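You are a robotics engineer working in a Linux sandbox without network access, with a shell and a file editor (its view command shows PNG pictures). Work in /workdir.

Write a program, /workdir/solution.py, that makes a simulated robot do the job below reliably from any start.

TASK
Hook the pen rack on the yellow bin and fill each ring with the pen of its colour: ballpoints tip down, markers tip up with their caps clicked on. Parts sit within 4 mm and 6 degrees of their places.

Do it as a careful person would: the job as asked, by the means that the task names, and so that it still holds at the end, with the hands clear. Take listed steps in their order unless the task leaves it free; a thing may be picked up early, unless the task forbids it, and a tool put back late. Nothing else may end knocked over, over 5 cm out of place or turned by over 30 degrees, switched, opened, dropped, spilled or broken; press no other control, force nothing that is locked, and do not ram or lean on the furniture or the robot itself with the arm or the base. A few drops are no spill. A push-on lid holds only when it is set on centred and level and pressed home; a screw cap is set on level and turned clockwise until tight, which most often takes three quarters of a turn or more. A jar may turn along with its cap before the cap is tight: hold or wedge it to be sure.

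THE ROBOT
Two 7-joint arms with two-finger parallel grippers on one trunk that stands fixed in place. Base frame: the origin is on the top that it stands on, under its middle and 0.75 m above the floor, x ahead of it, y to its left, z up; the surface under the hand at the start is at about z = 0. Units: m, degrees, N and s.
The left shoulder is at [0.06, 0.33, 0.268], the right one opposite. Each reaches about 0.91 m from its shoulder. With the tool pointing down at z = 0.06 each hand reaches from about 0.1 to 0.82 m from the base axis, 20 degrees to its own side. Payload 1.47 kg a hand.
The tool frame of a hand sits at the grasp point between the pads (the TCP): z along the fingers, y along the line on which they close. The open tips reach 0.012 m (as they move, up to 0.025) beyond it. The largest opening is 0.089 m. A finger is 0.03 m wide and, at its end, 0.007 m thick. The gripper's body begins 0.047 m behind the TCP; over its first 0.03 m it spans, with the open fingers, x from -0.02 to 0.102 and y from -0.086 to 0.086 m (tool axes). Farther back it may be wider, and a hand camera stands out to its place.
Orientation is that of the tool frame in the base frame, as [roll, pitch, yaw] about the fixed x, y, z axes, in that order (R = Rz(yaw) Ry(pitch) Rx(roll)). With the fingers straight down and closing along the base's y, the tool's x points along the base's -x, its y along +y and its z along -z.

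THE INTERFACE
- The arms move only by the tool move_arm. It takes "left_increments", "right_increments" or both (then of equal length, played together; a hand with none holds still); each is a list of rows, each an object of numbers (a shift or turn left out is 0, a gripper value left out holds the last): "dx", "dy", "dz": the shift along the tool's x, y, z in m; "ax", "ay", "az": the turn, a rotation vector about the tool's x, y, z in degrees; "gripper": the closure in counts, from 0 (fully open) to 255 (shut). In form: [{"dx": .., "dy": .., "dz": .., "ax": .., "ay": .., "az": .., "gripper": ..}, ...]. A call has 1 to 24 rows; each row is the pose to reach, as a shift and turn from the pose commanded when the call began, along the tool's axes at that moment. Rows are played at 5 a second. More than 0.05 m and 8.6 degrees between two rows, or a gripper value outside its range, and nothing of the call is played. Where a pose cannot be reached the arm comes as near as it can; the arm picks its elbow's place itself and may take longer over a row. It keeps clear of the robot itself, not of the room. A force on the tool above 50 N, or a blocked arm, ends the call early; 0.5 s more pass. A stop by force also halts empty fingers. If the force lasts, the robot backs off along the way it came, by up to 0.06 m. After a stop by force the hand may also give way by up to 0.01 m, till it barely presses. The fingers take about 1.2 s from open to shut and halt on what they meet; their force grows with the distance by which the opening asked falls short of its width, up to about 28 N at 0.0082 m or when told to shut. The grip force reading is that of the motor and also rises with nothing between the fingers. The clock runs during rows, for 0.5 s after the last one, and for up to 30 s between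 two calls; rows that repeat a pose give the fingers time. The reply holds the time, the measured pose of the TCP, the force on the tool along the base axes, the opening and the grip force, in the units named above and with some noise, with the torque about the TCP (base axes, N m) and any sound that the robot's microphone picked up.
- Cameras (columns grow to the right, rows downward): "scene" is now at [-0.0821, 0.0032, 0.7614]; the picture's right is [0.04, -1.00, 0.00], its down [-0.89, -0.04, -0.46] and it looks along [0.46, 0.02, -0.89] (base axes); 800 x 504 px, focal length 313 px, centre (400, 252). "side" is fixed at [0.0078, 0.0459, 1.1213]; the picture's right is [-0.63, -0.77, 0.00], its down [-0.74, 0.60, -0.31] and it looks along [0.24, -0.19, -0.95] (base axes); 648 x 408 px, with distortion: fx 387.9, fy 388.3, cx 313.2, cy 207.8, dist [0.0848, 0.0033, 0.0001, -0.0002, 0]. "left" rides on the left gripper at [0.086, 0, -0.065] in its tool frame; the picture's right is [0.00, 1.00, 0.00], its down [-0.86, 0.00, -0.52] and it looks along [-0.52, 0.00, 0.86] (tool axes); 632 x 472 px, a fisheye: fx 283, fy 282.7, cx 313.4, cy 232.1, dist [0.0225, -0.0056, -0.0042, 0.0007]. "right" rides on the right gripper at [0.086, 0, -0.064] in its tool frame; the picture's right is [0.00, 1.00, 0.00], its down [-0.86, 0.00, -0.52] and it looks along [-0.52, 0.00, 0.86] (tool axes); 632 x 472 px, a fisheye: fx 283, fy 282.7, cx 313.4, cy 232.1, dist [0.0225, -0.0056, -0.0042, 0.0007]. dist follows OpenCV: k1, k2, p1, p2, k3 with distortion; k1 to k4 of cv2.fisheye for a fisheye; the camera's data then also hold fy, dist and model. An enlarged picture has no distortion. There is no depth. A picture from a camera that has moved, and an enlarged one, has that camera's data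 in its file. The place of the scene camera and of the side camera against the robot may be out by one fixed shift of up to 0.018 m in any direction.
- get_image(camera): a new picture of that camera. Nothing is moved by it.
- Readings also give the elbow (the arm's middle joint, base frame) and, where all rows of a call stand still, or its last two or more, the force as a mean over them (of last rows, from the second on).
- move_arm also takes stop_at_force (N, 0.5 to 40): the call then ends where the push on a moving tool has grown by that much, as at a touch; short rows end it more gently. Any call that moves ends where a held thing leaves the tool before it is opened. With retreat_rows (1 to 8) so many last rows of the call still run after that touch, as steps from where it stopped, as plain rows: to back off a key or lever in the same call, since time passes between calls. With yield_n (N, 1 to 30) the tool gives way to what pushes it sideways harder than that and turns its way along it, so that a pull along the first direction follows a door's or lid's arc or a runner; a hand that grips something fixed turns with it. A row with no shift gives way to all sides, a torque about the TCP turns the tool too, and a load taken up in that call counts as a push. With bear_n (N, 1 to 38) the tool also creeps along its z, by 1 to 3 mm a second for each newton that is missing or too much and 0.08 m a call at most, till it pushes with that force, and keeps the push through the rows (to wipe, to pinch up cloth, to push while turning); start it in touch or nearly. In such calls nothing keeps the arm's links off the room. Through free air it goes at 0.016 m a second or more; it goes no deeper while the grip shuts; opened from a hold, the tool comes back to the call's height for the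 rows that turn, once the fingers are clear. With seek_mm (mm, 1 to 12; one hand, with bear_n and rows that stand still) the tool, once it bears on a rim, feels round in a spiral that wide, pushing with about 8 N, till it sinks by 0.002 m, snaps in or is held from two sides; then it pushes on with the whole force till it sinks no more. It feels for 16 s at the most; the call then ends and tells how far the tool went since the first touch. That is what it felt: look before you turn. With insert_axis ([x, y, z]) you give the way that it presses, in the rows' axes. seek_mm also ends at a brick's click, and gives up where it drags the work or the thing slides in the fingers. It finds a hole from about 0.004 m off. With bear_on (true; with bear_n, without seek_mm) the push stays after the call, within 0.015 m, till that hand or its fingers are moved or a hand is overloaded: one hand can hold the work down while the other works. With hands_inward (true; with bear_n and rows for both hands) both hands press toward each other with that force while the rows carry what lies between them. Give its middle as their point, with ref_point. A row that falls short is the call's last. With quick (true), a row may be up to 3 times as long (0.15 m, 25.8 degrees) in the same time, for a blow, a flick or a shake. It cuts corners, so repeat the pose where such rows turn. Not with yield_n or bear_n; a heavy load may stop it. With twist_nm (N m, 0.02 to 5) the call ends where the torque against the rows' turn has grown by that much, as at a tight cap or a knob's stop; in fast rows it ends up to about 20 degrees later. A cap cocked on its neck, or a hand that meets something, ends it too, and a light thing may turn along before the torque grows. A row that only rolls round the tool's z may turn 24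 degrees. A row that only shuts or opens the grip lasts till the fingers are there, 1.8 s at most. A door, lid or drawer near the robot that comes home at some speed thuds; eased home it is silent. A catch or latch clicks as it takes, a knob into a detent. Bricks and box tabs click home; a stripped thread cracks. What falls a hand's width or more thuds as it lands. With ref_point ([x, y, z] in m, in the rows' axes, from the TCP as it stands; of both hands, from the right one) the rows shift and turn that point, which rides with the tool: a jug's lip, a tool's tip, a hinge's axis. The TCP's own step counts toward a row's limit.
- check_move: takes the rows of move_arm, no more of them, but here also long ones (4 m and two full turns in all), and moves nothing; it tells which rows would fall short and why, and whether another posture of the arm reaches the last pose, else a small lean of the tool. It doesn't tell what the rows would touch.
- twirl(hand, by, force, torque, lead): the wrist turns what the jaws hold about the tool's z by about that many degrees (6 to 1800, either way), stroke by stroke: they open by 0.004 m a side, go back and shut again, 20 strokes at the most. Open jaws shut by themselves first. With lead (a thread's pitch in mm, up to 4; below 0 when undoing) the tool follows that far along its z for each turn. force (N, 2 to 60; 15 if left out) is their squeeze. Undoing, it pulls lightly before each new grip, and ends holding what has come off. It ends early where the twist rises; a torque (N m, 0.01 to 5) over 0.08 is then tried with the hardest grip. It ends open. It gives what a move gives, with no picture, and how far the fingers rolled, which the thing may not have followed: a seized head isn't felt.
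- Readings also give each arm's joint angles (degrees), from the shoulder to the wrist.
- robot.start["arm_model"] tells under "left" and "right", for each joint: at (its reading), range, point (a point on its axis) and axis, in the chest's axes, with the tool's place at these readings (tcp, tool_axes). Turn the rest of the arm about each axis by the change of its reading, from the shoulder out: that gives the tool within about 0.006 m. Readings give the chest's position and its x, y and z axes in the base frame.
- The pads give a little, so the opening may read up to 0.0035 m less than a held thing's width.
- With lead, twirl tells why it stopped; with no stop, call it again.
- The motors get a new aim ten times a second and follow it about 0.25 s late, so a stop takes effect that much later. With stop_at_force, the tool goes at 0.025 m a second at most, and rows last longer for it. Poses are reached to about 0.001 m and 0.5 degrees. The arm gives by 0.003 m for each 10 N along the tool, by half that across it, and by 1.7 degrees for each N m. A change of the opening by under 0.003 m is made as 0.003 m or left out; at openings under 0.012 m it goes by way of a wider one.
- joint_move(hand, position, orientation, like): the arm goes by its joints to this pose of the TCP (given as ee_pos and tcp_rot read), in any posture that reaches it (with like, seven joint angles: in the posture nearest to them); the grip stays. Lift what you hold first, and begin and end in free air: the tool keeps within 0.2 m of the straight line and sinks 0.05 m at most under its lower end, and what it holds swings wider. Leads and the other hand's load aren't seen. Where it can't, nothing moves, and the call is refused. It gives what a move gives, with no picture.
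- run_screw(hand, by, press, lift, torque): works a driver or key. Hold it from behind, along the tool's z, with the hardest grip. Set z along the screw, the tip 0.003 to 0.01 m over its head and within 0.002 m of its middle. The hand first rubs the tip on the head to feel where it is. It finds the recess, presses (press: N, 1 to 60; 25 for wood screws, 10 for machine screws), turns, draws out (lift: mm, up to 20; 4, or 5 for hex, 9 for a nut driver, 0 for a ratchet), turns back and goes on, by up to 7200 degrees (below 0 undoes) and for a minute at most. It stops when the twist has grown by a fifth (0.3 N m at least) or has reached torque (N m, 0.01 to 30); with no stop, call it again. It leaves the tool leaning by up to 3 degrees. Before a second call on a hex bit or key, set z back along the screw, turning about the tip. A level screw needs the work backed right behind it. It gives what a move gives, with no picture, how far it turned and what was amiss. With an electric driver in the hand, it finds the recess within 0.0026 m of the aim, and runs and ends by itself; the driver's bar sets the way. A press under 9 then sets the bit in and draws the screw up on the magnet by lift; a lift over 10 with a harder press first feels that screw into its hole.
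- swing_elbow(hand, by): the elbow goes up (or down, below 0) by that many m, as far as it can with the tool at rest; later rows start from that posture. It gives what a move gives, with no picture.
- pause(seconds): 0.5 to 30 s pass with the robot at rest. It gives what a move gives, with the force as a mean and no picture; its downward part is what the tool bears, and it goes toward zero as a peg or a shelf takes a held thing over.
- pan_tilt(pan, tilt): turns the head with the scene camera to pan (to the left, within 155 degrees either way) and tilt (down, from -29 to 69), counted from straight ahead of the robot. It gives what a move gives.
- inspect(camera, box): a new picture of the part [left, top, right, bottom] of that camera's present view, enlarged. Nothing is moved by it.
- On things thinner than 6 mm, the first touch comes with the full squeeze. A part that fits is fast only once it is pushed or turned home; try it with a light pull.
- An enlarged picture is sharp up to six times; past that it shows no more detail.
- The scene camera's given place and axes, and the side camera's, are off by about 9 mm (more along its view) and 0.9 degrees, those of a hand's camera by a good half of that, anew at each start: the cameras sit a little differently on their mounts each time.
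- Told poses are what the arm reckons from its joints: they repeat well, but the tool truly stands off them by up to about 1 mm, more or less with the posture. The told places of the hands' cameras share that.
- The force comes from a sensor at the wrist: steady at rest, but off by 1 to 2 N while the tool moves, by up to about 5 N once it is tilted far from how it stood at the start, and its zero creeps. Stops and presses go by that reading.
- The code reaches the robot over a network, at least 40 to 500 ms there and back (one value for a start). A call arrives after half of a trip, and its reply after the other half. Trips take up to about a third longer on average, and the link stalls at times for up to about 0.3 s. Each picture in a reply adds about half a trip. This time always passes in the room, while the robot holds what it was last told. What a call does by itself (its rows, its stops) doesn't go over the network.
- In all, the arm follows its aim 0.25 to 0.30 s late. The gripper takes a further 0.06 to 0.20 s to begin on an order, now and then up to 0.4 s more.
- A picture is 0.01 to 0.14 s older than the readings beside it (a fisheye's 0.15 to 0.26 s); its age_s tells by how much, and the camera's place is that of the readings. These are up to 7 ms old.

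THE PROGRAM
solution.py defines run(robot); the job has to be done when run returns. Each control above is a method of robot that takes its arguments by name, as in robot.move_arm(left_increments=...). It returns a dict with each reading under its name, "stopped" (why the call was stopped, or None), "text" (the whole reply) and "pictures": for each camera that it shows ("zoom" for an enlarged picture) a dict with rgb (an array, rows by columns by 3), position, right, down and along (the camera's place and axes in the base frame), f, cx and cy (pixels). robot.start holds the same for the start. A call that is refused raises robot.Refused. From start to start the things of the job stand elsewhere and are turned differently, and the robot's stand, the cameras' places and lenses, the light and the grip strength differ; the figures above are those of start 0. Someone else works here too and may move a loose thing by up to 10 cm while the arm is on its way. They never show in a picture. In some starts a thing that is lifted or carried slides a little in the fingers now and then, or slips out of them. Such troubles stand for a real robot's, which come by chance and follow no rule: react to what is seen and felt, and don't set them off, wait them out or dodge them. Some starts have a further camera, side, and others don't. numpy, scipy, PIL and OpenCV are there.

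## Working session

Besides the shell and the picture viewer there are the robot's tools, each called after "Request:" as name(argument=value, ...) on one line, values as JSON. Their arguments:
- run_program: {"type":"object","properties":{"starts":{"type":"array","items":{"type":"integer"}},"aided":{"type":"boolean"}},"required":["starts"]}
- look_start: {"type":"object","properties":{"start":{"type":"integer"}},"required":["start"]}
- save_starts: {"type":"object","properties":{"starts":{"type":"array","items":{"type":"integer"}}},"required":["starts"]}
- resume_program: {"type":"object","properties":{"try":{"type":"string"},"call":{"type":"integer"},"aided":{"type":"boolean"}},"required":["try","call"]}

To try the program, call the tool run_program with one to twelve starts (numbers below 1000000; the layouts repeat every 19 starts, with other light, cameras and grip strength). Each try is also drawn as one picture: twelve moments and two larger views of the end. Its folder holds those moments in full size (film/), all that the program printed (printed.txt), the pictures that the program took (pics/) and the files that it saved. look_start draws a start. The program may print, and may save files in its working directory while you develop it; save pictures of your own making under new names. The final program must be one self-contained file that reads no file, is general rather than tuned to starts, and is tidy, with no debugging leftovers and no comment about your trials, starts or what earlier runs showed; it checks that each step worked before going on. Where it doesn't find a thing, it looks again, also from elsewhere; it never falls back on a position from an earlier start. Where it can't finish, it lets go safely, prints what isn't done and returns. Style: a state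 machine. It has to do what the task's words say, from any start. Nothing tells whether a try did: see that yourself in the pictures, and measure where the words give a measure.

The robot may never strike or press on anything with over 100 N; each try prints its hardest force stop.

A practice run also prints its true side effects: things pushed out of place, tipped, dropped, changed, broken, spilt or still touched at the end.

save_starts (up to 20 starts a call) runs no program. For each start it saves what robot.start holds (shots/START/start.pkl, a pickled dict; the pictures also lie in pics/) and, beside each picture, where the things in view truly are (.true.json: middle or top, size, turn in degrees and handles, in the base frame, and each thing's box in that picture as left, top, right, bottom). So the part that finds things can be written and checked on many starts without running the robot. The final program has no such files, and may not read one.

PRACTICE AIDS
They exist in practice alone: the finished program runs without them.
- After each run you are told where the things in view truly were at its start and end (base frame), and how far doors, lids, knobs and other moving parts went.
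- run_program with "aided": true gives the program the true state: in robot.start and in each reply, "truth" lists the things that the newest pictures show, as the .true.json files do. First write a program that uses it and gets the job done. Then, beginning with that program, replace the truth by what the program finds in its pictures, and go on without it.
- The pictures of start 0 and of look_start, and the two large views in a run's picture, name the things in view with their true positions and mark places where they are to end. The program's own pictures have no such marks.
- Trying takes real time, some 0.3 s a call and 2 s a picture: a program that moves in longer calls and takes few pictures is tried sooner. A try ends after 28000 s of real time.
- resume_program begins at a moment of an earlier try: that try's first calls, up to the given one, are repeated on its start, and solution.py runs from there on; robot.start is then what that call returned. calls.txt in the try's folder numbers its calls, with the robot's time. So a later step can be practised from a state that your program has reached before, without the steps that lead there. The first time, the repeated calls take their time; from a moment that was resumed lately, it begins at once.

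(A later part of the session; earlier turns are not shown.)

```bash
cd /workdir; cat src/f_things.py src/g_table.py
```

```text
# ---------------------------------------------------------------- the things of the job

# Each paint's hue, and the saturations from which it begins to count and counts in full.
HUES = {"red": (2, 0.35, 0.7), "orange": (33, 0.3, 0.6), "yellow": (55, 0.6, 1.0), "green": (112, 0.15, 0.3),
        "teal": (180, 0.42, 0.65), "blue": (-140, 0.25, 0.5), "purple": (-89, 0.15, 0.35)}
PAINTS = [*HUES, "white", "black"]

# How a thing looks when it rests on the table. `rest` is its pose in a level frame on the table. `wanted` and
# `unwanted` are groups of (point in that frame, paint); the first wanted point is the one that is searched for.
Pattern = namedtuple("Pattern", "rest wanted unwanted")


def circle(middle, radius, count):
    return np.array([np.r_[middle + radius * heading(angle), heading(angle + 90)] for angle in np.arange(count) * 360 / count])


def polyline(corners, spacing):
    return strokes(list(zip(corners, corners[1:])), spacing)


class Bin:
    """Origin on the table under its middle, x toward its low front."""
    name = "bin"
    middle = np.array([0, 0, 0.055])
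    half = np.array([0.119, 0.0805])
    rounding = 0
    rims = [[(0.1198, -0.076, 0.0555), (0.1198, 0.076, 0.0555)], [(0.115, 0.0805, 0.06), (0.085, 0.0805, 0.1085), (-0.1, 0.0805, 0.1085)],
            [(-0.119, 0.076, 0.1085), (-0.119, -0.076, 0.1085)], [(-0.1, -0.0805, 0.1085), (0.085, -0.0805, 0.1085), (0.115, -0.0805, 0.06)]]
    foot = [(0.088, -0.075, 0), (0.088, 0.075, 0), (-0.102, 0.075, 0), (-0.102, -0.075, 0), (0.088, -0.075, 0)]
    boxes = [((-0.119, -0.08, 0.09), (-0.098, 0.08, 0.11)), ((-0.103, -0.076, 0), (-0.098, 0.076, 0.09)), ((0.088, -0.079, 0), (0.118, 0.079, 0.056)),
             ((-0.103, -0.075, 0), (0.105, -0.07, 0.09)), ((-0.103, 0.07, 0), (0.105, 0.075, 0.09)),
             ((-0.103, -0.081, 0.09), (0.092, -0.07, 0.11)), ((-0.103, 0.07, 0.09), (0.092, 0.081, 0.11))]

    def __init__(self):
        self.walls = [(polyline(rim, 0.003), polyline(self.foot[side:side + 2], 0.003)) for side, rim in enumerate(self.rims)]
        rim = np.vstack([rim[::7, :3] for rim, _ in self.walls])
        inside = [((0.03, 0, 0.1), "yellow")] + [(point * [0.93, 0.88, 1], "yellow") for point in rim]
        self.patterns = [Pattern(np.eye(4), [inside], [[(point * [1.1, 1.15, 1], "yellow") for point in rim]])]

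    def outline(self, eye):
        """Of each wall, the rim or the foot: whichever stands out against the table."""
        return np.vstack([foot if np.cross(foot[0, 3:], rim[len(rim) // 2, :3] - foot[0, :3]) @ (eye - foot[0, :3]) > 0 else rim
                          for rim, foot in self.walls])


class Rack:
    """Origin on its plate under the middle of its tab, x toward the ballpoints' row."""
    name = sort = "rack"
    middle = np.array([-0.0095, 0, 0])
    rounding = 0
    width = 0.0075
    height = 0.046
    depth = 0.042
    seat = pose([-0.0555, 0, 0.114])
    holes = {colour: np.array([row, (place - 1.5) * 0.035, 0.0]) for row, colours in
             ((-0.0303, "black orange purple teal"), (0.0303, "red white blue clear")) for place, colour in enumerate(colours.split())}
    boxes = [((-0.068, -0.083, -0.046), (0.049, 0.083, 0.0)), ((-0.004, -0.023, 0), (0.004, 0.023, 0.03))]
    surround = np.array(list(itertools.product((-0.055, 0.052), (-0.078, 0.078), (0,))))
    tab = np.array([(0, y, z, 0.008) for y in (-0.016, -0.005, 0.005, 0.016) for z in (0.009, 0.022)])
    balls = np.array([(x, y, -0.028, 0.02) for x in (-0.045, -0.01, 0.025) for y in (-0.058, -0.02, 0.02, 0.058)]
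                     + [(x, y, -0.004, 0.015) for x in np.linspace(-0.06, 0.041, 6) for y in np.linspace(-0.075, 0.075, 8)])

    def __init__(self):
        radii = {colour: (0.0096, 0.016) if hole[0] < 0 else (0.0065, 0.0128) for colour, hole in self.holes.items()}
        self.edges = np.vstack([circle(self.holes[colour], radius, 24) for colour in radii for radius in radii[colour]])
        self.rings = {colour: [(point, colour) for point in circle(self.holes[colour], np.mean(radii[colour]), 6)[:, :3]] for colour in radii}
        self.patterns = [self.resting(UP * height) for height in (self.height, self.seat[2, 3])]

    def resting(self, top):
        """The rings' paints have to be there, and not between the rows."""
        wanted = [[(point + top, paint) for colour in colours.split() for point, paint in self.rings[colour]]
                  for colours in ("red orange", "teal blue purple", "black white")]
        return Pattern(pose(top), wanted, [[(self.holes[colour] * [0, 1, 0] + top, colour) for colour in ("red", "teal", "orange", "blue")]])

    def outline(self, eye):
        return self.edges


class Round:
    """A pen or a cap. Origin at the end that goes down, x along it.

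    `profile` lists (place, radius) along it, `stripes` (end, paint) and `clip` is a line beside it, all in mm."""

    def __init__(self, sort, name, profile, stripes, clip=None):
        self.sort, self.name, self.profile = sort, name, np.array(profile) / 1000
        self.length, self.radius = self.profile[-1, 0], self.profile[:, 1].max()
        self.middle = np.array([self.length / 2, 0, 0])
        self.width = 2 * self.radius_at(self.length / 2)
        self.marks = np.array([0] + [end for end, _ in stripes]) / 1000
        self.stripes = [[((place, 0, 0), paint) for place in np.linspace(start + 0.004, end - 0.004, max(2, round((end - start) / 0.01)))]
                        for start, end, (_, paint) in zip(self.marks, self.marks[1:], stripes) if paint]
        self.boxes, self.rounding = [((0.003, 0, 0), (self.length - 0.003, 0, 0))], self.radius + 0.0005
        places = np.linspace(self.radius, self.length - self.radius, math.ceil(self.length / self.radius / 1.3))
        self.balls = np.array([(place, 0, 0, self.radius) for place in places])
        self.surround = np.array(list(itertools.product((-0.008, self.length + 0.008), *[(-self.radius - 0.003, self.radius + 0.003)] * 2)))
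        lines = [[(*one, 0), (*other, 0)] for one, other in zip(self.profile, self.profile[1:]) if other[0] - one[0] > 0.003]
        self.sides = strokes(lines + ([] if clip is None else [np.array(clip) / 1000]), 0.002)
        self.patterns = [self.resting(pose(UP * self.radius), 0.007)]

    def radius_at(self, place):
        return np.interp(place, *self.profile.T)

    def resting(self, rest, beyond):
        """Its stripes' paints have to be there, and to stop at both flanks and both ends."""
        wanted = [[(carry(rest, point), paint) for point, paint in stripe] for stripe in self.stripes]
        unwanted = [[(point + [0, side * (self.radius + 0.007), 0], paint) for stripe in wanted for point, paint in stripe] for side in (-1, 1)]
        unwanted.append([(carry(rest, (place, 0, 0)) + [way * steps * beyond, 0, 0], stripe[0][1]) for steps in (1, 1.5, 2)
                         for place, way, stripe in ((0, -1, wanted[0]), (self.length, 1, wanted[-1]))])
        wanted.sort(key=lambda stripe: (stripe[0][1] == "white" and self.name != "white", -len(stripe)))
        return Pattern(rest, wanted, unwanted)

    def outline(self, eye):
        distance = np.linalg.norm(eye[1:])
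        toward = np.r_[0, eye[1:]] / distance
        aside = np.cross([1, 0, 0], toward)
        edges = []
        for side in (-aside, aside):
            radii = self.sides[:, 1:2]
            points = self.sides[:, :1] * [1, 0, 0] + radii * side / np.sqrt(np.maximum(0.1, 1 - (radii / distance) ** 2))
            edges.append(np.c_[points, self.sides[:, 3:4] * [1, 0, 0] + self.sides[:, 4:5] * side])
        for mark in self.marks:
            end_on = (mark == 0 and eye[0] < 0) or (mark == self.marks[-1] and eye[0] > self.length)
            facing, angles = -toward if end_on else toward, np.linspace(-0.9, 0.9, 9)[:, None]
            points = [mark, 0, 0] + self.radius_at(mark) * (np.cos(angles) * facing + np.sin(angles) * aside)
            edges.append(np.c_[points, np.cos(angles) * aside - np.sin(angles) * facing])
        return np.vstack(edges)


def make_things():
    barrel = [(0, 7.0), (2, 7.5), (18, 7.5), (18.1, 8.5), (102, 8.5)]
    capped = barrel + [(102.1, 8.75), (136, 8.75), (144, 7.5)]
    bare = barrel + [(102.1, 6.5), (118, 6.5), (128, 3.5), (128.1, 2.4), (136, 1.2)]
    slim = [(0, 1.3), (16, 4.5), (16.1, 5.2), (50, 5.2), (50.1, 4.75), (130, 4.75), (130.1, 2.75), (139, 2.75)]
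    clip = [(88, 8, 0), (124, 8, 0)]
    things = [Rack(),
              Round("marker", "black", capped, [(19, "black"), (62, "white"), (144, "black")]),
              Round("marker", "teal", capped, [(82, "teal"), (102, "white"), (144, "teal")]),
              *[Round("marker", colour, bare, [(82, colour), (128, "white")]) for colour in ("orange", "purple")],
              *[Round("cap", f"{colour} cap", [(0, 8.75), (34, 8.75), (42, 7.5)], [(42, colour)]) for colour in ("orange", "purple")],
              Round("ballpoint", "red", slim, [(66, "red"), (88, "white"), (139, "red")], clip),
              Round("ballpoint", "white", slim, [(130, "white"), (139, "green")], clip),
              Round("ballpoint", "blue", slim, [(66, "blue"), (88, "white"), (139, "blue")], clip),
              Round("ballpoint", "clear", slim, [(16, None), (50, "black"), (139, "white")], clip)]
    for cap in things[5:7]:
        cap.patterns.insert(0, cap.resting(pose([0, 0, 0], turn("y", -90)), 0.014))
    return {thing.name: thing for thing in [Bin(), *things]}


# ---------------------------------------------------------------- finding things by their paint

CELL = 0.002
MAP_CORNER = np.array([-0.4, -1.0, 0.006])
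MAP_SIZE = (700, 1000)
Sighting = namedtuple("Sighting", "worth match grain pose")


def ramp(values, low, high):
    return np.clip((values - low) / (high - low), 0, 1)


def paints_in(colours, lighter):
    """How much of each paint there is in logarithmic colours that are so much lighter than what lies around them."""
    red, green, blue = np.moveaxis(colours, -1, 0)
    warm, leafy = red - (green + blue) / 2, (green - blue) * 0.866
    hues, saturation = np.degrees(np.arctan2(leafy, warm)), np.hypot(warm, leafy)
    shares = [ramp(saturation, weak, strong) * ramp(np.abs(wrap(hues - hue)), 17, 11) for hue, weak, strong in HUES.values()]
    return np.array(shares + [ramp(lighter, 0.03, 0.25) * ramp(saturation, 0.5, 0.3), ramp(lighter, -0.2, -0.5) * ramp(saturation, 0.5, 0.3)])


def paint_share(picture, place, marks):
    """How much of their hues a picture shows at those marks (point on a thing, paint) that are in sight."""
    points = carry(place, [point for point, paint in marks if paint in HUES])
    hues = [PAINTS.index(paint) for _, paint in marks if paint in HUES]
    shares = paints_in(picture.log_colours(points[None]), np.zeros((1, len(points))))[hues, 0, range(len(points))]
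    shown = picture.shows(points)
    return shares[shown].sum() / max(3, shown.sum())


class PaintMap:
    """The paints that a picture shows, laid out on the table."""

    def __init__(self, picture):
        self.picture, self.eye = picture, picture.eye
        points = MAP_CORNER + CELL * np.moveaxis(np.mgrid[:MAP_SIZE[0], :MAP_SIZE[1], :1][..., 0], 0, -1)
        colours = picture.log_colours(points)
        light = colours.mean(axis=2)
        around = cv2.medianBlur(((light - 2.5) * 80).clip(0, 255).astype(np.uint8), 31) / np.float32(80) + 2.5
        shown = np.kron(picture.shows(points[2::5, 2::5]), np.ones((5, 5), bool)) & picture.frames(points)
        shown[[0, -1]], shown[:, [0, -1]] = False, False
        self.paints = paints_in(colours, light - around) * shown

    def grain(self, point):
        """The length on the table that one pixel covers there."""
        return ((point - self.eye) ** 2).sum(axis=-1) / self.eye[2] / self.picture.focal[0]

    def stretch(self, heights):
        """How much farther from the camera a point at this height appears on the map."""
        return (self.eye[2] - MAP_CORNER[2]) / np.maximum(0.01, self.eye[2] - heights)

    def share(self, places, ways, group):
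        """How much of a group's paints is there, for patterns at these places and ways (complex numbers)."""
        points = np.array([point for point, _ in group], np.float32)
        seen = (places[:, None] + ways[:, None] * (points[:, 0] + 1j * points[:, 1]) - complex(*self.eye[:2])) * self.stretch(points[:, 2])
        cells = (seen + complex(*(self.eye - MAP_CORNER)[:2])) / CELL + (0.5 + 0.5j)
        rows, columns = cells.real.astype(np.int32).clip(0, MAP_SIZE[0] - 1), cells.imag.astype(np.int32).clip(0, MAP_SIZE[1] - 1)
        return self.paints[[PAINTS.index(paint) for _, paint in group], rows, columns].mean(axis=1)

    def matches(self, pattern):
        """Places, ways and matches at which the pattern fits at all."""
        first, paint = pattern.wanted[0][0]
        cells = np.argwhere(self.paints[PAINTS.index(paint)] > 0.5)
        cells = cells[np.random.default_rng(0).permutation(len(cells))[:6000]]
        firsts = (self.eye[:2] + (MAP_CORNER[:2] + cells * CELL - self.eye[:2]) / self.stretch(first[2])) @ [1, 1j]
        ways = np.tile(np.exp(1j * np.radians(np.arange(0, 360, 4))), len(cells)).astype(np.complex64)
        places = (np.repeat(firsts, 90) - ways * complex(*first[:2])).astype(np.complex64)
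        promising = self.share(places, ways, pattern.wanted[0][::math.ceil(len(pattern.wanted[0]) / 5)]) > 0.45
        places, ways = places[promising], ways[promising]
        matches = np.ones(len(places))
        for group in pattern.wanted:
            matches *= ((self.share(places, ways, group) + 0.1) / 1.1) ** (1 / len(pattern.wanted))
            places, ways, matches = (values[matches > 0.4] for values in (places, ways, matches))
        return places, ways, matches - np.max([self.share(places, ways, group) for group in pattern.unwanted], axis=0)

    def search(self, thing):
        """Where the thing may rest: the best few matches of its patterns, each worth less if seen from afar."""
        sightings = []
        for pattern in thing.patterns:
            places, ways, matches = self.matches(pattern)
            middles = places + ways * complex(*carry(pattern.rest, thing.middle)[:2])
            for _ in range(3):
                if matches.max(initial=0) < 0.35:
                    break
                best = matches.argmax()
                found = level_pose(places[best].real, places[best].imag, 0, np.angle(ways[best], deg=True)) @ pattern.rest
                grain = self.grain(carry(found, thing.middle))
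                sightings.append(Sighting(matches[best] * (1.1 - min(0.9, 80 * grain)), matches[best], grain, found))
                matches[np.abs(middles - middles[best]) < 0.04] = 0
        return sorted(sightings, key=lambda sighting: -sighting.worth)


# ---------------------------------------------------------------- what is known of the table

SPOTS = np.moveaxis(np.mgrid[-0.2:0.9:0.05, -0.9:0.95:0.05, :1][..., 0], 0, -1)


def tall_points(pictures, known):
    """Points on things that stand above the clutter, found where the rays to a feature in two pictures meet.
    Stray points are left out, and so are those round the known things (thing, place)."""
    features, points = [], [np.zeros((0, 3))]
    for picture in pictures:
        keys, traits = cv2.SIFT_create(3000, contrastThreshold=0.012).detectAndCompute(cv2.cvtColor(picture.data["rgb"], cv2.COLOR_RGB2GRAY), None)
        if len(keys) > 10:
            features.append((picture, picture.rays(np.array([key.pt for key in keys])), units(np.sqrt(traits))))
    for (one, rays, traits), (other, other_rays, other_traits) in itertools.combinations(features, 2):
        base, likeness = other.eye - one.eye, traits @ other_traits.T
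        likeness[np.abs(units(np.cross(rays, base)) @ other_rays.T) > 0.012] = 0
        best = likeness.argmax(axis=1)
        runner_up, first = np.partition(likeness, -2, axis=1)[:, -2:].T
        across = np.cross(rays, other_rays[best])
        parallax = np.linalg.norm(across, axis=1) + 1e-9
        lengths = (np.cross(base, other_rays[best]) * across).sum(axis=1) / parallax ** 2
        met = one.eye + rays * lengths[:, None]
        good = (likeness.argmax(axis=0)[best] == np.arange(len(best))) & (first > 0.88) & (1 - first < 0.55 * (1 - runner_up))
        good &= (parallax > 0.06) & (lengths > 0.15) & (met[:, 2] > CLUTTER_HEIGHT) & (met[:, 2] < UNSEEN_HEIGHT + 0.03)
        points.append(met[good][one.shows(met[good]) & other.shows(met[good])])
    points = np.unique(np.round(np.vstack(points) / 0.01), axis=0) * 0.01
    for thing, place in known:
        local, corners = carry(inverse(place), points)[:, :2], np.vstack(thing.boxes)[:, :2]
        points = points[((local < corners.min(axis=0) - 0.04) | (local > corners.max(axis=0) + 0.04)).any(axis=1)]
    return points[(np.linalg.norm(points[:, None] - points, axis=2) < 0.04).sum(axis=1) > 4]


def lies_on(points, thing, place, margin):
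    return np.min([distance_to_box(points, solid) for solid in solids_of(thing, place)], axis=0) < margin


class Table:
    """Where the pictures have shown things to rest, and which parts of the table they have not shown well."""

    def __init__(self, things):
        self.things = things
        self.sightings = {name: [] for name in things}
        self.doubted = {name: [] for name in things}
        self.unseen = np.ones(SPOTS.shape[:2])
        self.centre = None

    def middle(self, name, sighting):
        return carry(sighting.pose, self.things[name].middle)

    def note(self, picture, names):
        """Search a picture for things; older sightings that it should have confirmed count less. Gives the new ones."""
        paint_map = PaintMap(picture)
        self.unseen[picture.shows(SPOTS) & (paint_map.grain(SPOTS) < 0.0025)] *= 0.3
        fresh = {name: paint_map.search(self.things[name]) for name in names}
        for name in names:
            for index, old in enumerate(self.sightings[name]):
                middle = self.middle(name, old)
                if picture.shows(middle[None])[0] and paint_map.grain(middle) < old.grain:
                    self.sightings[name][index] = old._replace(worth=old.worth * 0.7)
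            self.sightings[name] += fresh[name]
        return fresh

    def doubts(self, name, sighting):
        return sum(np.linalg.norm(point - self.middle(name, sighting)) < 0.04 for point in self.doubted[name])

    def worth(self, name, sighting):
        """Less for each doubt, and less far from the middle of the work."""
        afar = 0 if self.centre is None else ramp(np.linalg.norm(sighting.pose[:3, 3] - self.centre), 0.45, 0.9)
        return sighting.worth * 0.6 ** self.doubts(name, sighting) * (1 - 0.6 * afar)

    def best(self, name, least):
        sightings = [sighting for sighting in self.sightings[name] if self.worth(name, sighting) >= least]
        return max(sightings, key=lambda sighting: self.worth(name, sighting), default=None)

    def doubt(self, name, sighting):
        self.doubted[name].append(self.middle(name, sighting))

    def vacate(self, thing, place):
        """Drop the thing's sightings. Whatever else was seen in its place was a mistake."""
        for name, sightings in self.sightings.items():
            self.sightings[name] = [sighting for sighting in sightings
                                    if name != thing.name and not lies_on(self.middle(name, sighting), thing, place, 0.015)]

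    def confirm(self, thing, place):
        self.vacate(thing, place)
        self.sightings[thing.name], self.doubted[thing.name] = [Sighting(1.0, 1.0, 0.001, place)], []

    def forget(self, name):
        self.sightings[name], self.doubted[name] = [], []
        self.unseen[:] = 1

    def next_to_see(self, focus):
        """The spot near the focus that has been seen least."""
        need = gaussian_filter(self.unseen, 1.5) * self.unseen * np.exp(-(np.linalg.norm(SPOTS - focus * [1, 1, 0], axis=2) / 0.4) ** 2)
        spot = SPOTS[np.unravel_index(need.argmax(), need.shape)]
        self.unseen[np.linalg.norm(SPOTS - spot, axis=2) < 0.12] *= 0.3
        return spot
```

```bash
cd /workdir; cat src/h_moves.py; sed -n 1,300p src/i_job.py
```

```text
# ---------------------------------------------------------------- grips, and the paths that they take

# `tool` is the tool's pose in the thing's frame, `opening` the fingers' before they shut. Grips of one `kind` hold the thing alike.
Grip = namedtuple("Grip", "kind tool opening cost")
OPEN_WIDER = 0.014
RELEASE_WIDER = 0.006
TIP_GAP = 0.0006
HOVER = 0.008
CAP_SEAT = 0.102
WALL_OPENING = 0.03
RAKE_OPENING = 0.02
RAKE_LENGTH = 0.045
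RAKE_CORNER = pose([0.015, 0, fingertip_reach(RAKE_OPENING)])
GRIP_PLACES = {"marker": (0.081, 0.022, 0.105), "cap": (0.025,), "ballpoint": (0.067, 0.028)}
DETOURS = ("relay", "rake", "pinch")


def is_upright(place):
    return place[2, 0] > 0.7


def side_grip(thing, place, yaw, lean, roll, opening):
    """Across a thing that lies on the table, the tips just off the table. With no yaw, the camera is toward its upper end."""
    axes = turn("x", roll) @ fingers_down(yaw, lean)
    corner = 0.015 * abs(axes[2, 0]) + (opening / 2 + 0.007) * abs(axes[2, 1])
    depth = (thing.radius - TIP_GAP - corner) / -axes[2, 2]
    return pose([place, 0, 0] + axes[:, 2] * (depth - fingertip_reach(thing.width)), axes)


def rake(thing, side, lean):
    """The fingers set down edge-on beyond a lying thing, with the wrist leaning back over it."""
    aside = thing.radius / math.tan(math.radians(45 - lean / 2)) + 0.0015
    return pose([thing.length / 2, -side * aside, TIP_GAP - thing.radius], fingers_down(90 * side, lean)) @ inverse(RAKE_CORNER)


def grips_for(thing, rest):
    """Sets of grips, the better ones first: those that may take the thing home, those that can only carry it to a
    better place, rakes that draw it out from beside something, and slanted pinches that lift it out from there."""
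    opening = thing.width + OPEN_WIDER
    if thing.name == "rack":
        return [[Grip(yaw, pose([0, 0, 0.035], fingers_down(yaw)), opening, 0) for yaw in (90, -90)]]
    if is_upright(rest):
        pads = inverse(standing((0, 0, 0), 0)) @ pose([0, 0, 0.031])
        return [[Grip(lean, pads @ pose((0, 0, 0), fingers_down(yaw, lean)) @ pose([0, 0, -0.016]), opening, abs(lean) / 8)
                 for lean in leans for yaw in range(0, 360, 15)] for leans in ((0, 12, -12), (24, -24, 36))]
    slim = thing.sort == "ballpoint"
    leans, rolls, slants = ((0, 9, 16), (0, 3, -3), (7, -7, 12, -12)) if slim else ((0, 12, 22), (0, 4, -4, 9, -9), (14, -14, 20, -20))
    places, narrow = GRIP_PLACES[thing.sort], thing.width + RELEASE_WIDER
    firm = [Grip(lean, side_grip(thing, places[0], 0, lean, roll, opening), opening, (lean / leans[-1]) ** 2 * 0.6 + abs(roll) / rolls[-2] * 0.7)
            for lean in leans for roll in rolls]
    ways = list(itertools.product(places, (0, 180), (0, leans[1], -leans[1])))
    relays, pinches = ([Grip(kind, side_grip(thing, place, yaw, lean, roll, gape), gape, abs(roll) / slants[0] + abs(lean) / 20 + 10 * abs(place - places[0]))
                        for place, yaw, lean in ways for roll in angles]
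                       for kind, angles, gape in (("relay", (0, *rolls[-2:]), opening), ("pinch", slants, narrow)))
    rakes = [Grip("rake", rake(thing, side, lean), RAKE_OPENING, abs(lean - 21) / 10) for side in (1, -1) for lean in (15, 18, 21, 24, 27)]
    return [firm, relays, rakes, pinches]


def pick_path(tool):
    """From the pose that looks at a thing down to the tool's pose on it."""
    return [tool @ pose([0, 0, -back]) for back in (0.13, 0.06, 0.028, 0)]


def rake_path(tool):
    """Along the table toward the side to which the hand leans, straightening it, and up."""
    yaw = bearing(tool[:3, 0])
    drawn = pose((tool @ RAKE_CORNER)[:3, 3] + RAKE_LENGTH * heading(yaw), fingers_down(yaw, 10)) @ inverse(RAKE_CORNER)
    return [drawn, shifted(drawn, 0.08 * UP)]


def grip_path(rest, grip):
    path = pick_path(rest @ grip.tool)
    if grip.kind != "rake":
        return path
    drawn, above = rake_path(path[-1])
    return [above, *path[1:], drawn, above]


def grip_balls(grip, margin):
    """The hand as it goes in for a grip, with a margin round all but the fingers. A rake may brush what is beside it."""
    balls = gripper_balls(grip.opening)
    balls[:, 3] += np.where(balls[:, 2] < -0.03, margin, -0.003 * (grip.kind == "rake"))
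    return balls


def wall_paths(place):
    """Ways down onto the bin's side walls, ahead of the rack."""
    return [pick_path(place @ pose([along, side * 0.0755, 0.11], fingers_down(0))) for along in (0.045, 0.06) for side in (1, -1)]


def hook_path(seat, held):
    """The tool's poses: over the bin's front, where the camera sees its back, over the seat, and with the rack home."""
    return [seat @ pose(shift) @ inverse(held) for shift in ((0.12, 0, 0.075), (0.009, 0, 0.065), (0, 0, 0))]


def ring_path(hole, azimuth, held):
    """The tool's poses: looking at the rack, on to above the ring, just over it, and with the pen home."""
    stops = ((0.11, 0.04), (0.03, 0.038), (0, 0.036), (0, HOVER), (0, -Rack.depth))
    return [standing(hole + out * heading(azimuth) + up * UP, azimuth) @ inverse(held) for out, up in stops]


def cap_path(marker, azimuth, held):
    """The tool's poses: high over a standing marker, just over its nib, and with the cap home."""
    return [standing(carry(marker, (place, 0, 0)), azimuth) @ inverse(held) for place in (0.2, 0.15, CAP_SEAT)]


def way_out(tool, thing):
    """The tool's poses as the open fingers leave a thing that is home. From a ballpoint they go level at first, under its clip."""
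    if tool[2, 2] < -0.7:
        return [shifted(tool, UP * up) for up in (0.03, 0.09)]
    stops = ((0.014, 0.002), (0.026, 0.016), (0.11, 0.06)) if thing.sort == "ballpoint" else ((0.022, 0.014), (0.11, 0.06))
    return [shifted(tool, back * heading(bearing(-tool[:3, 2])) + up * UP) for back, up in stops]


def in_pads(planned, reached, rest):
    """The thing's pose in the tool's frame once the pads have centred it and squared it up."""
    miss = inverse(planned) @ reached
    pitch = Rotation.from_matrix(miss[:3, :3]).as_rotvec(degrees=True)[1]
    return inverse(planned @ pose(miss[:3, 3] * [1, 0, 1], turn("y", pitch))) @ rest


# ---------------------------------------------------------------- the job

SURE = 0.65
MOST_SETBACKS = 7
MOST_LOOKS = 9
HAND_CHANGE_COST = 0.5
SET_DOWN_COST = 12
FAILURE_COST = 5
PRESS_FORCE = 32
MOST_NUDGE = 0.038


class Job:
    """The state machine. Each state is a method that does one step, checks it and returns the next state."""

    def __init__(self, robot):
        self.body = Body(robot)
        self.planner, self.eyes = Planner(self.body), Eyes(self.body)
        self.things = make_things()
        self.table = Table(self.things)
        self.todo, self.undone = [name for name in self.things if name != "bin"], []
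        self.bin = self.rack = self.focus = self.overview = None
        self.tall = NO_BALLS  # what stands high on the table, apart from the job's things
        self.placed = {}  # poses in the rack's frame
        self.waited = set()  # things that have been put off
        self.vacated = {}  # where things lay
        self.nudged = np.zeros(3)  # how far the bin has been slid
        self.away = set(HANDS)  # the arms that are not parked
        # The present step: who takes what, from where, how it is held (in the tool's frame) and from which side it goes home.
        self.hand = self.thing = self.sighting = self.rest = self.grip = self.held = self.azimuth = None
        self.setbacks = self.looks = 0
        self.attempt, self.failures = None, Counter()  # a hand with its kind of grip or its side, and how often each has failed

    def run(self, state):
        while state:
            try:
                trace("STATE", self, state)
                state = state()
            except Trouble as trouble:
                self.setbacks += 1
                self.failures[self.attempt] += 1
                print(f"{self.thing.name if self.thing else 'survey'}: {trouble}")
                state = self.recover if self.setbacks < 2 * MOST_SETBACKS else self.report

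    # ------------------------------------------------------------ what is where

    def furnish(self):
        """Tell the planner what stands in the way."""
        places = {name: self.rack @ place for name, place in self.placed.items()}
        if self.bin is not None:
            places["bin"] = self.bin
        for name in self.todo[1:]:
            sighting = self.table.best(name, SURE)
            if sighting and (self.rest is None or not lies_on(self.table.middle(name, sighting), self.thing, self.rest, 0.015)):
                places[name] = sighting.pose
        self.planner.solids = [solid for name, place in places.items() for solid in solids_of(self.things[name], place)]
        self.planner.load = NO_BALLS if self.held is None else carry_balls(self.held, self.thing.balls)

    def showing(self, picture, name=None):
        """The picture, knowing which other things may hide this one."""
        places = {other: self.rack @ place for other, place in self.placed.items()}
        if self.held is not None:
            places[self.thing.name] = self.held_pose()
        return picture.behind(np.vstack([self.tall] + [carry_balls(place, self.things[other].balls) for other, place in places.items() if other != name]))

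    def find_bin(self, pictures):
        """Search the pictures for the bin; its outline tells its front from its back."""
        thing = self.things["bin"]
        sightings = sorted((sighting for picture in pictures for sighting in PaintMap(picture).search(thing)), key=lambda sighting: -sighting.worth)
        fits = [fit(pictures, thing.outline, sighting.pose @ level_pose(0, 0, 0, yaw), (0.02, 0.02, 0, 0, 0, 6), 0.04, sharpness=0.0006)
                for sighting in sightings[:3] for yaw in (0, 180)]
        place, found = max(fits, key=lambda result: result[1], default=(None, 0))
        trace("bin", place, found)
        if found < 0.8:
            raise Trouble("the bin is not to be seen")
        self.bin = place

    def fit_bin(self, picture):
        """Measure where the bin stands; gives whether it was about where it had been."""
        place, found = fit([picture], self.things["bin"].outline, self.bin, (0.01, 0.01, 0, 0, 0, 3), 0.02, sharpness=0.0005)
        trace("bin", place, found)
        if found > 0.75:
            self.bin, self.rack = place, place @ Rack.seat
        return found > 0.75

    def fit_rack(self, picture, guess, doubt):
        """Measure where the rack hangs; gives whether it was about where it was guessed to be."""
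        rack, picture = self.things["rack"], self.showing(picture, "rack").behind(carry_balls(guess, Rack.tab))
        place, found = fit([picture], rack.outline, guess, (doubt, doubt, 0, 0, 0, 400 * doubt), 2 * doubt)
        share = paint_share(picture, place, sum(rack.rings.values(), []))
        trace("rack", place, found, share)
        if found < 0.35 or (found < 0.5 or doubt > 0.004) and (share < 0.25 or found + share < 0.85):
            return False
        self.rack, self.bin = place, place @ inverse(Rack.seat)
        return True

    def see_bin(self, picture):
        """Measure where the bin stands, by the rack on it if that can be; gives whether it was about where it had been."""
        return "rack" in self.placed and self.fit_rack(picture, self.rack, 0.008) or self.fit_bin(self.showing(picture, "bin"))

    def fit_hold(self, picture, doubts=(0, 0.0005, 0, 0.4, 0, 0.4), reach=0.002):
        """Measure how the thing lies in the fingers; gives whether that has changed much."""
        self.check_hold()
        tool = self.body.pose(self.hand)
        pads = inverse(self.held) @ pose([0, 0, 0.018])
        place, found = fit([self.showing(picture, self.thing.name)], self.thing.outline, tool @ self.held, doubts, reach, pads)
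        distance, angle = gap(tool @ self.held @ pads, place @ pads)
        trace("hold", inverse(self.held @ pads) @ inverse(tool) @ place @ pads, found)
        if found > 0.5:
            self.held = inverse(tool) @ place
        return found > 0.5 and (distance > 0.005 or angle > 5)

    def fit_rest(self, picture, guess):
        """How the thing rests, and how well that fits. Of a lying thing's two ways round, the outline decides."""
        middle, upright = carry(guess, self.thing.middle), is_upright(guess)
        yaws = (0,) if upright or self.thing.name == "rack" else (0, 180)
        guesses = [level_pose(*middle, yaw) @ pose(-middle) @ guess for yaw in yaws]
        fits = [fit([picture], self.thing.outline, guess, (0.005, 0.004, 0, 0, 0, 0 if upright else 3), 0.01, inverse(guess) @ pose(middle) if upright else pose(self.thing.middle))
                for guess in guesses]
        trace("rest", *[part for result in fits for part in result])
        return max(fits, key=lambda result: result[1])

    def fellows(self):
        """The other things of the present one's sort that are still to do."""
        return [name for name in self.todo if name != self.thing.name and self.things[name].sort == self.thing.sort]

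    def may_wait(self):
        return self.thing.name not in self.waited and bool(self.fellows())

    def check_hold(self):
        if abs(self.body.opening(self.hand) - self.thing.width + 0.001) > 0.003:
            raise Trouble("it is not in the fingers")

    def held_pose(self):
        return self.body.pose(self.hand) @ self.held

    def home(self):
        """Where the present thing belongs."""
        if self.thing.name == "rack":
            return self.bin @ Rack.seat
        if self.thing.sort == "cap":
            return self.marker() @ pose([CAP_SEAT, 0, 0])
        return standing(self.hole() - UP * Rack.depth, self.azimuth)

    def hole(self):
        return carry(self.rack, Rack.holes[self.thing.name])

    def marker(self):
        return self.rack @ self.placed[self.thing.name.split()[0]]

    # ------------------------------------------------------------ planning

    def path_home(self, azimuth, held):
        if self.thing.name == "rack":
            return hook_path(self.home(), held)
        return cap_path(self.marker(), azimuth, held) if self.thing.sort == "cap" else ring_path(self.hole(), azimuth, held)

    def deliveries(self, hand, held):
        """Plans to take the thing home if it is held so; each one's choice is its azimuth."""
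        roll = math.degrees(math.atan2(held[1, 2], held[1, 1]))
        azimuths = [0] if self.thing.name == "rack" else bearing(self.rack[:3, 0]) - roll + np.arange(0, 360, 15)
        paths = [self.path_home(azimuth, held) for azimuth in azimuths]
        roomy = np.flatnonzero(self.planner.room_for([path[:-2] for path in paths], carry_balls(held, self.thing.balls)) > 0)
        paths = [paths[index] + way_out(paths[index][-1], self.thing) for index in roomy]
        plans = self.planner.plans(hand, paths, gripper_balls(self.thing.width + RELEASE_WIDER)) if paths else []
        plans = [plan._replace(choice=azimuths[roomy[plan.choice]]) for plan in plans]
        return sorted((plan._replace(cost=plan.cost + self.failures[self.side(hand, plan.choice)]) for plan in plans), key=lambda plan: plan.cost)

    def side(self, hand, azimuth):
        return hand, "side", round(azimuth / 15) % 24

    def margin(self):
        """The room that the hand has to leave as it takes a thing: more once something has gone wrong."""
        return 0.003 + 0.001 * min(self.setbacks, 3)

    def transfers(self, rests):
        """Plans to take the thing from one of these rests toward its home, the easiest first; each one's choice is a rest and a grip."""
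        transfers = []
        for grips in grips_for(self.thing, rests[0]):
            options = list(itertools.product(rests, grips))
            for hand in HANDS:
                onward = dict.fromkeys(DETOURS, SET_DOWN_COST)
                for plan in self.planner.plans(hand, [grip_path(*option) for option in options], grip_balls(grips[0], self.margin())):
                    rest, grip = options[plan.choice]
                    if grip.kind not in onward:
                        onward[grip.kind] = min((way.cost for way in self.deliveries(hand, inverse(grip.tool))), default=SET_DOWN_COST)
                    extra = grip.cost + onward[grip.kind] + HAND_CHANGE_COST * (hand != self.hand) + FAILURE_COST * self.failures[hand, grip.kind]
                    transfers.append(plan._replace(cost=plan.cost + extra, choice=(rest, grip)))
            if any(self.failures[plan.hand, plan.choice[1].kind] < 2 for plan in transfers):
                break
        return sorted(transfers, key=lambda plan: plan.cost)

    def nudge_needed(self):
        """The shift that takes the bin away from a thing close beside it, if there is any leeway left for that."""
        x, y, _ = carry(inverse(self.bin) @ self.rest, self.thing.middle)
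        beyond = np.abs([x, y]) - Bin.half
        away = -np.sign((x, y)[beyond.argmax()]) * self.bin[:3, beyond.argmax()]
        shift = MOST_NUDGE * away - self.nudged
        return shift if -0.01 < beyond.max() < 0.07 and shift @ away > 0.01 and self.setbacks < MOST_SETBACKS else None

    def resume(self):
        """The state that goes on from where the present thing is."""
        return self.bring if self.held is not None else self.check if self.thing.name in self.placed else self.find

    def park(self, hand):
        if hand in self.away:
            self.planner.travel(self.planner.parked[hand])
            self.away.remove(hand)

    def move(self, plans):
        """Swing the first plan's arm to one of its plans, the other arm being out of the way. Gives that plan's choice."""
        hand = plans[0].hand
        self.park(HANDS[hand == "left"])
        self.hand = hand
        self.away.add(hand)
        return self.planner.travel([plan for plan in plans if plan.hand == hand]).choice

    def look_from(self, poses):
        """A picture from whichever of the tool's poses is easiest to reach, if any is. A hand that holds a thing looks itself."""
        self.furnish()
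        hands = HANDS if self.held is None else [self.hand]
        plans = [plan for hand in hands for plan in self.planner.plans(hand, [[tool] for tool in poses], self.planner.carried(hand))]
        if not plans:
            return None
        self.move(sorted(plans, key=lambda plan: plan.cost + 2 * HAND_CHANGE_COST * (plan.hand != self.hand)))
        return self.eyes.look(self.hand)

    def settle(self, target):
        """Glide to the target, and take up what the held thing's lower end still lacks."""
        self.body.go(self.hand, target, rest=1)
        lack = (target @ self.held)[:3, 3] - self.held_pose()[:3, 3]
        self.body.go(self.hand, shifted(target, lack), rest=1)

    def feel_in(self, seat):
        """Lower the rack between the bin's sides; where it lands on one, the torque tells which. Gives the seat as felt."""
        body, hand = self.body, self.hand
        self.settle(seat @ pose([0.009, 0, 0.06]) @ inverse(self.held))
        idle = body.moment(hand)
        for step in (0.002, 0.0016, 0.0013, 0.001, 0.001, 0.001):
            if not body.glide(hand, shifted(body.aims[hand], UP * (seat[2, 3] + 0.012 - self.held_pose()[2, 3])), stride=0.005, stop_at_force=5)["stopped"]:
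                return seat
            body.rise(hand, -0.002, rest=2)
            aside = -np.sign((body.moment(hand) - idle) @ seat[:3, 0]) * step * seat[:3, 1]
            trace("landed", self.held_pose()[2, 3] - seat[2, 3], body.moment(hand) - idle, aside)
            body.rise(hand, 0.006)
            body.go(hand, shifted(body.aims[hand], aside), rest=1)
            seat = shifted(seat, aside)
        raise Trouble("it did not go into the bin")

    # ------------------------------------------------------------ states

    def survey(self):
        """Park the arms, and look the table over with the head and then with the nearer hand."""
        head = Picture(self.body.views["scene"])
        self.focus = head.eye - head.frame[:3, 2] * head.eye[2] / head.frame[2, 2]
        for hand, side in zip(HANDS, (1, -1)):
            shoulder = self.body.chains[hand].shoulder * [1, 1, 0]
            azimuth = side * np.clip(side * bearing(shoulder - self.focus) % 360, 80, 135)
            poses = [[pose(shoulder + 0.36 * heading(azimuth) + 0.42 * UP, fingers_down(azimuth + yaw))] for yaw in (0, 90, 180, 270)]
            self.planner.parked[hand] = self.planner.plans(hand, poses, gripper_balls(FULL_OPENING))[:1]
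        hands = sorted(HANDS, key=lambda hand: -np.linalg.norm(self.body.chains[hand].shoulder - self.focus))
        for hand in hands:
            calibrated = self.eyes.calibrate(hand, self.body.robot.start["pictures"][hand])
            self.park(hand)
            if not calibrated:
                self.eyes.calibrate(hand, self.eyes.look(hand).data)
        self.overview = self.eyes.look("scene")
        self.table.note(self.overview, ["bin", "rack"])
        return self.sweep

    def sweep(self):
        """Pass a camera along the near side of the bin, to find the bin and whatever stands tall behind it."""
        sighting = self.table.best("bin", 0.3)
        if sighting:
            self.focus = sighting.pose[:3, 3]
        self.hand = min(HANDS, key=lambda hand: np.linalg.norm(self.body.chains[hand].shoulder - self.focus))
        out, pictures = bearing(self.focus), []
        for aside in (-0.15, -0.05, 0.05, 0.15):
            picture = self.look_from([pose(self.focus - 0.13 * heading(out) + aside * heading(out + 90) + 0.36 * UP, fingers_down(out + 180, 10))])
            if picture:
                pictures.append(picture)
                self.table.note(picture, ["rack"])
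        self.find_bin(pictures)
        rack = self.table.best("rack", 0.4)
        tall = tall_points(pictures, [(self.things["bin"], self.bin)] + ([(self.things["rack"], rack.pose)] if rack else []))
        self.focus = self.planner.seen_around = self.table.centre = self.bin[:3, 3]
        self.planner.avoid(tall)
        self.tall = np.c_[tall, np.full(len(tall), TALL_MARGIN)]
        for picture in [self.overview, *pictures]:
            self.table.note(picture.behind(self.tall), self.todo[1:])
        return self.choose

    def choose(self):
        """Turn to the next thing, leaving out those that have nothing to go on."""
        self.thing = self.rest = None
        self.setbacks = self.looks = 0
        self.failures.clear()
        while self.todo and ("rack" in self.undone or self.todo[0].split()[0] in self.undone):
```

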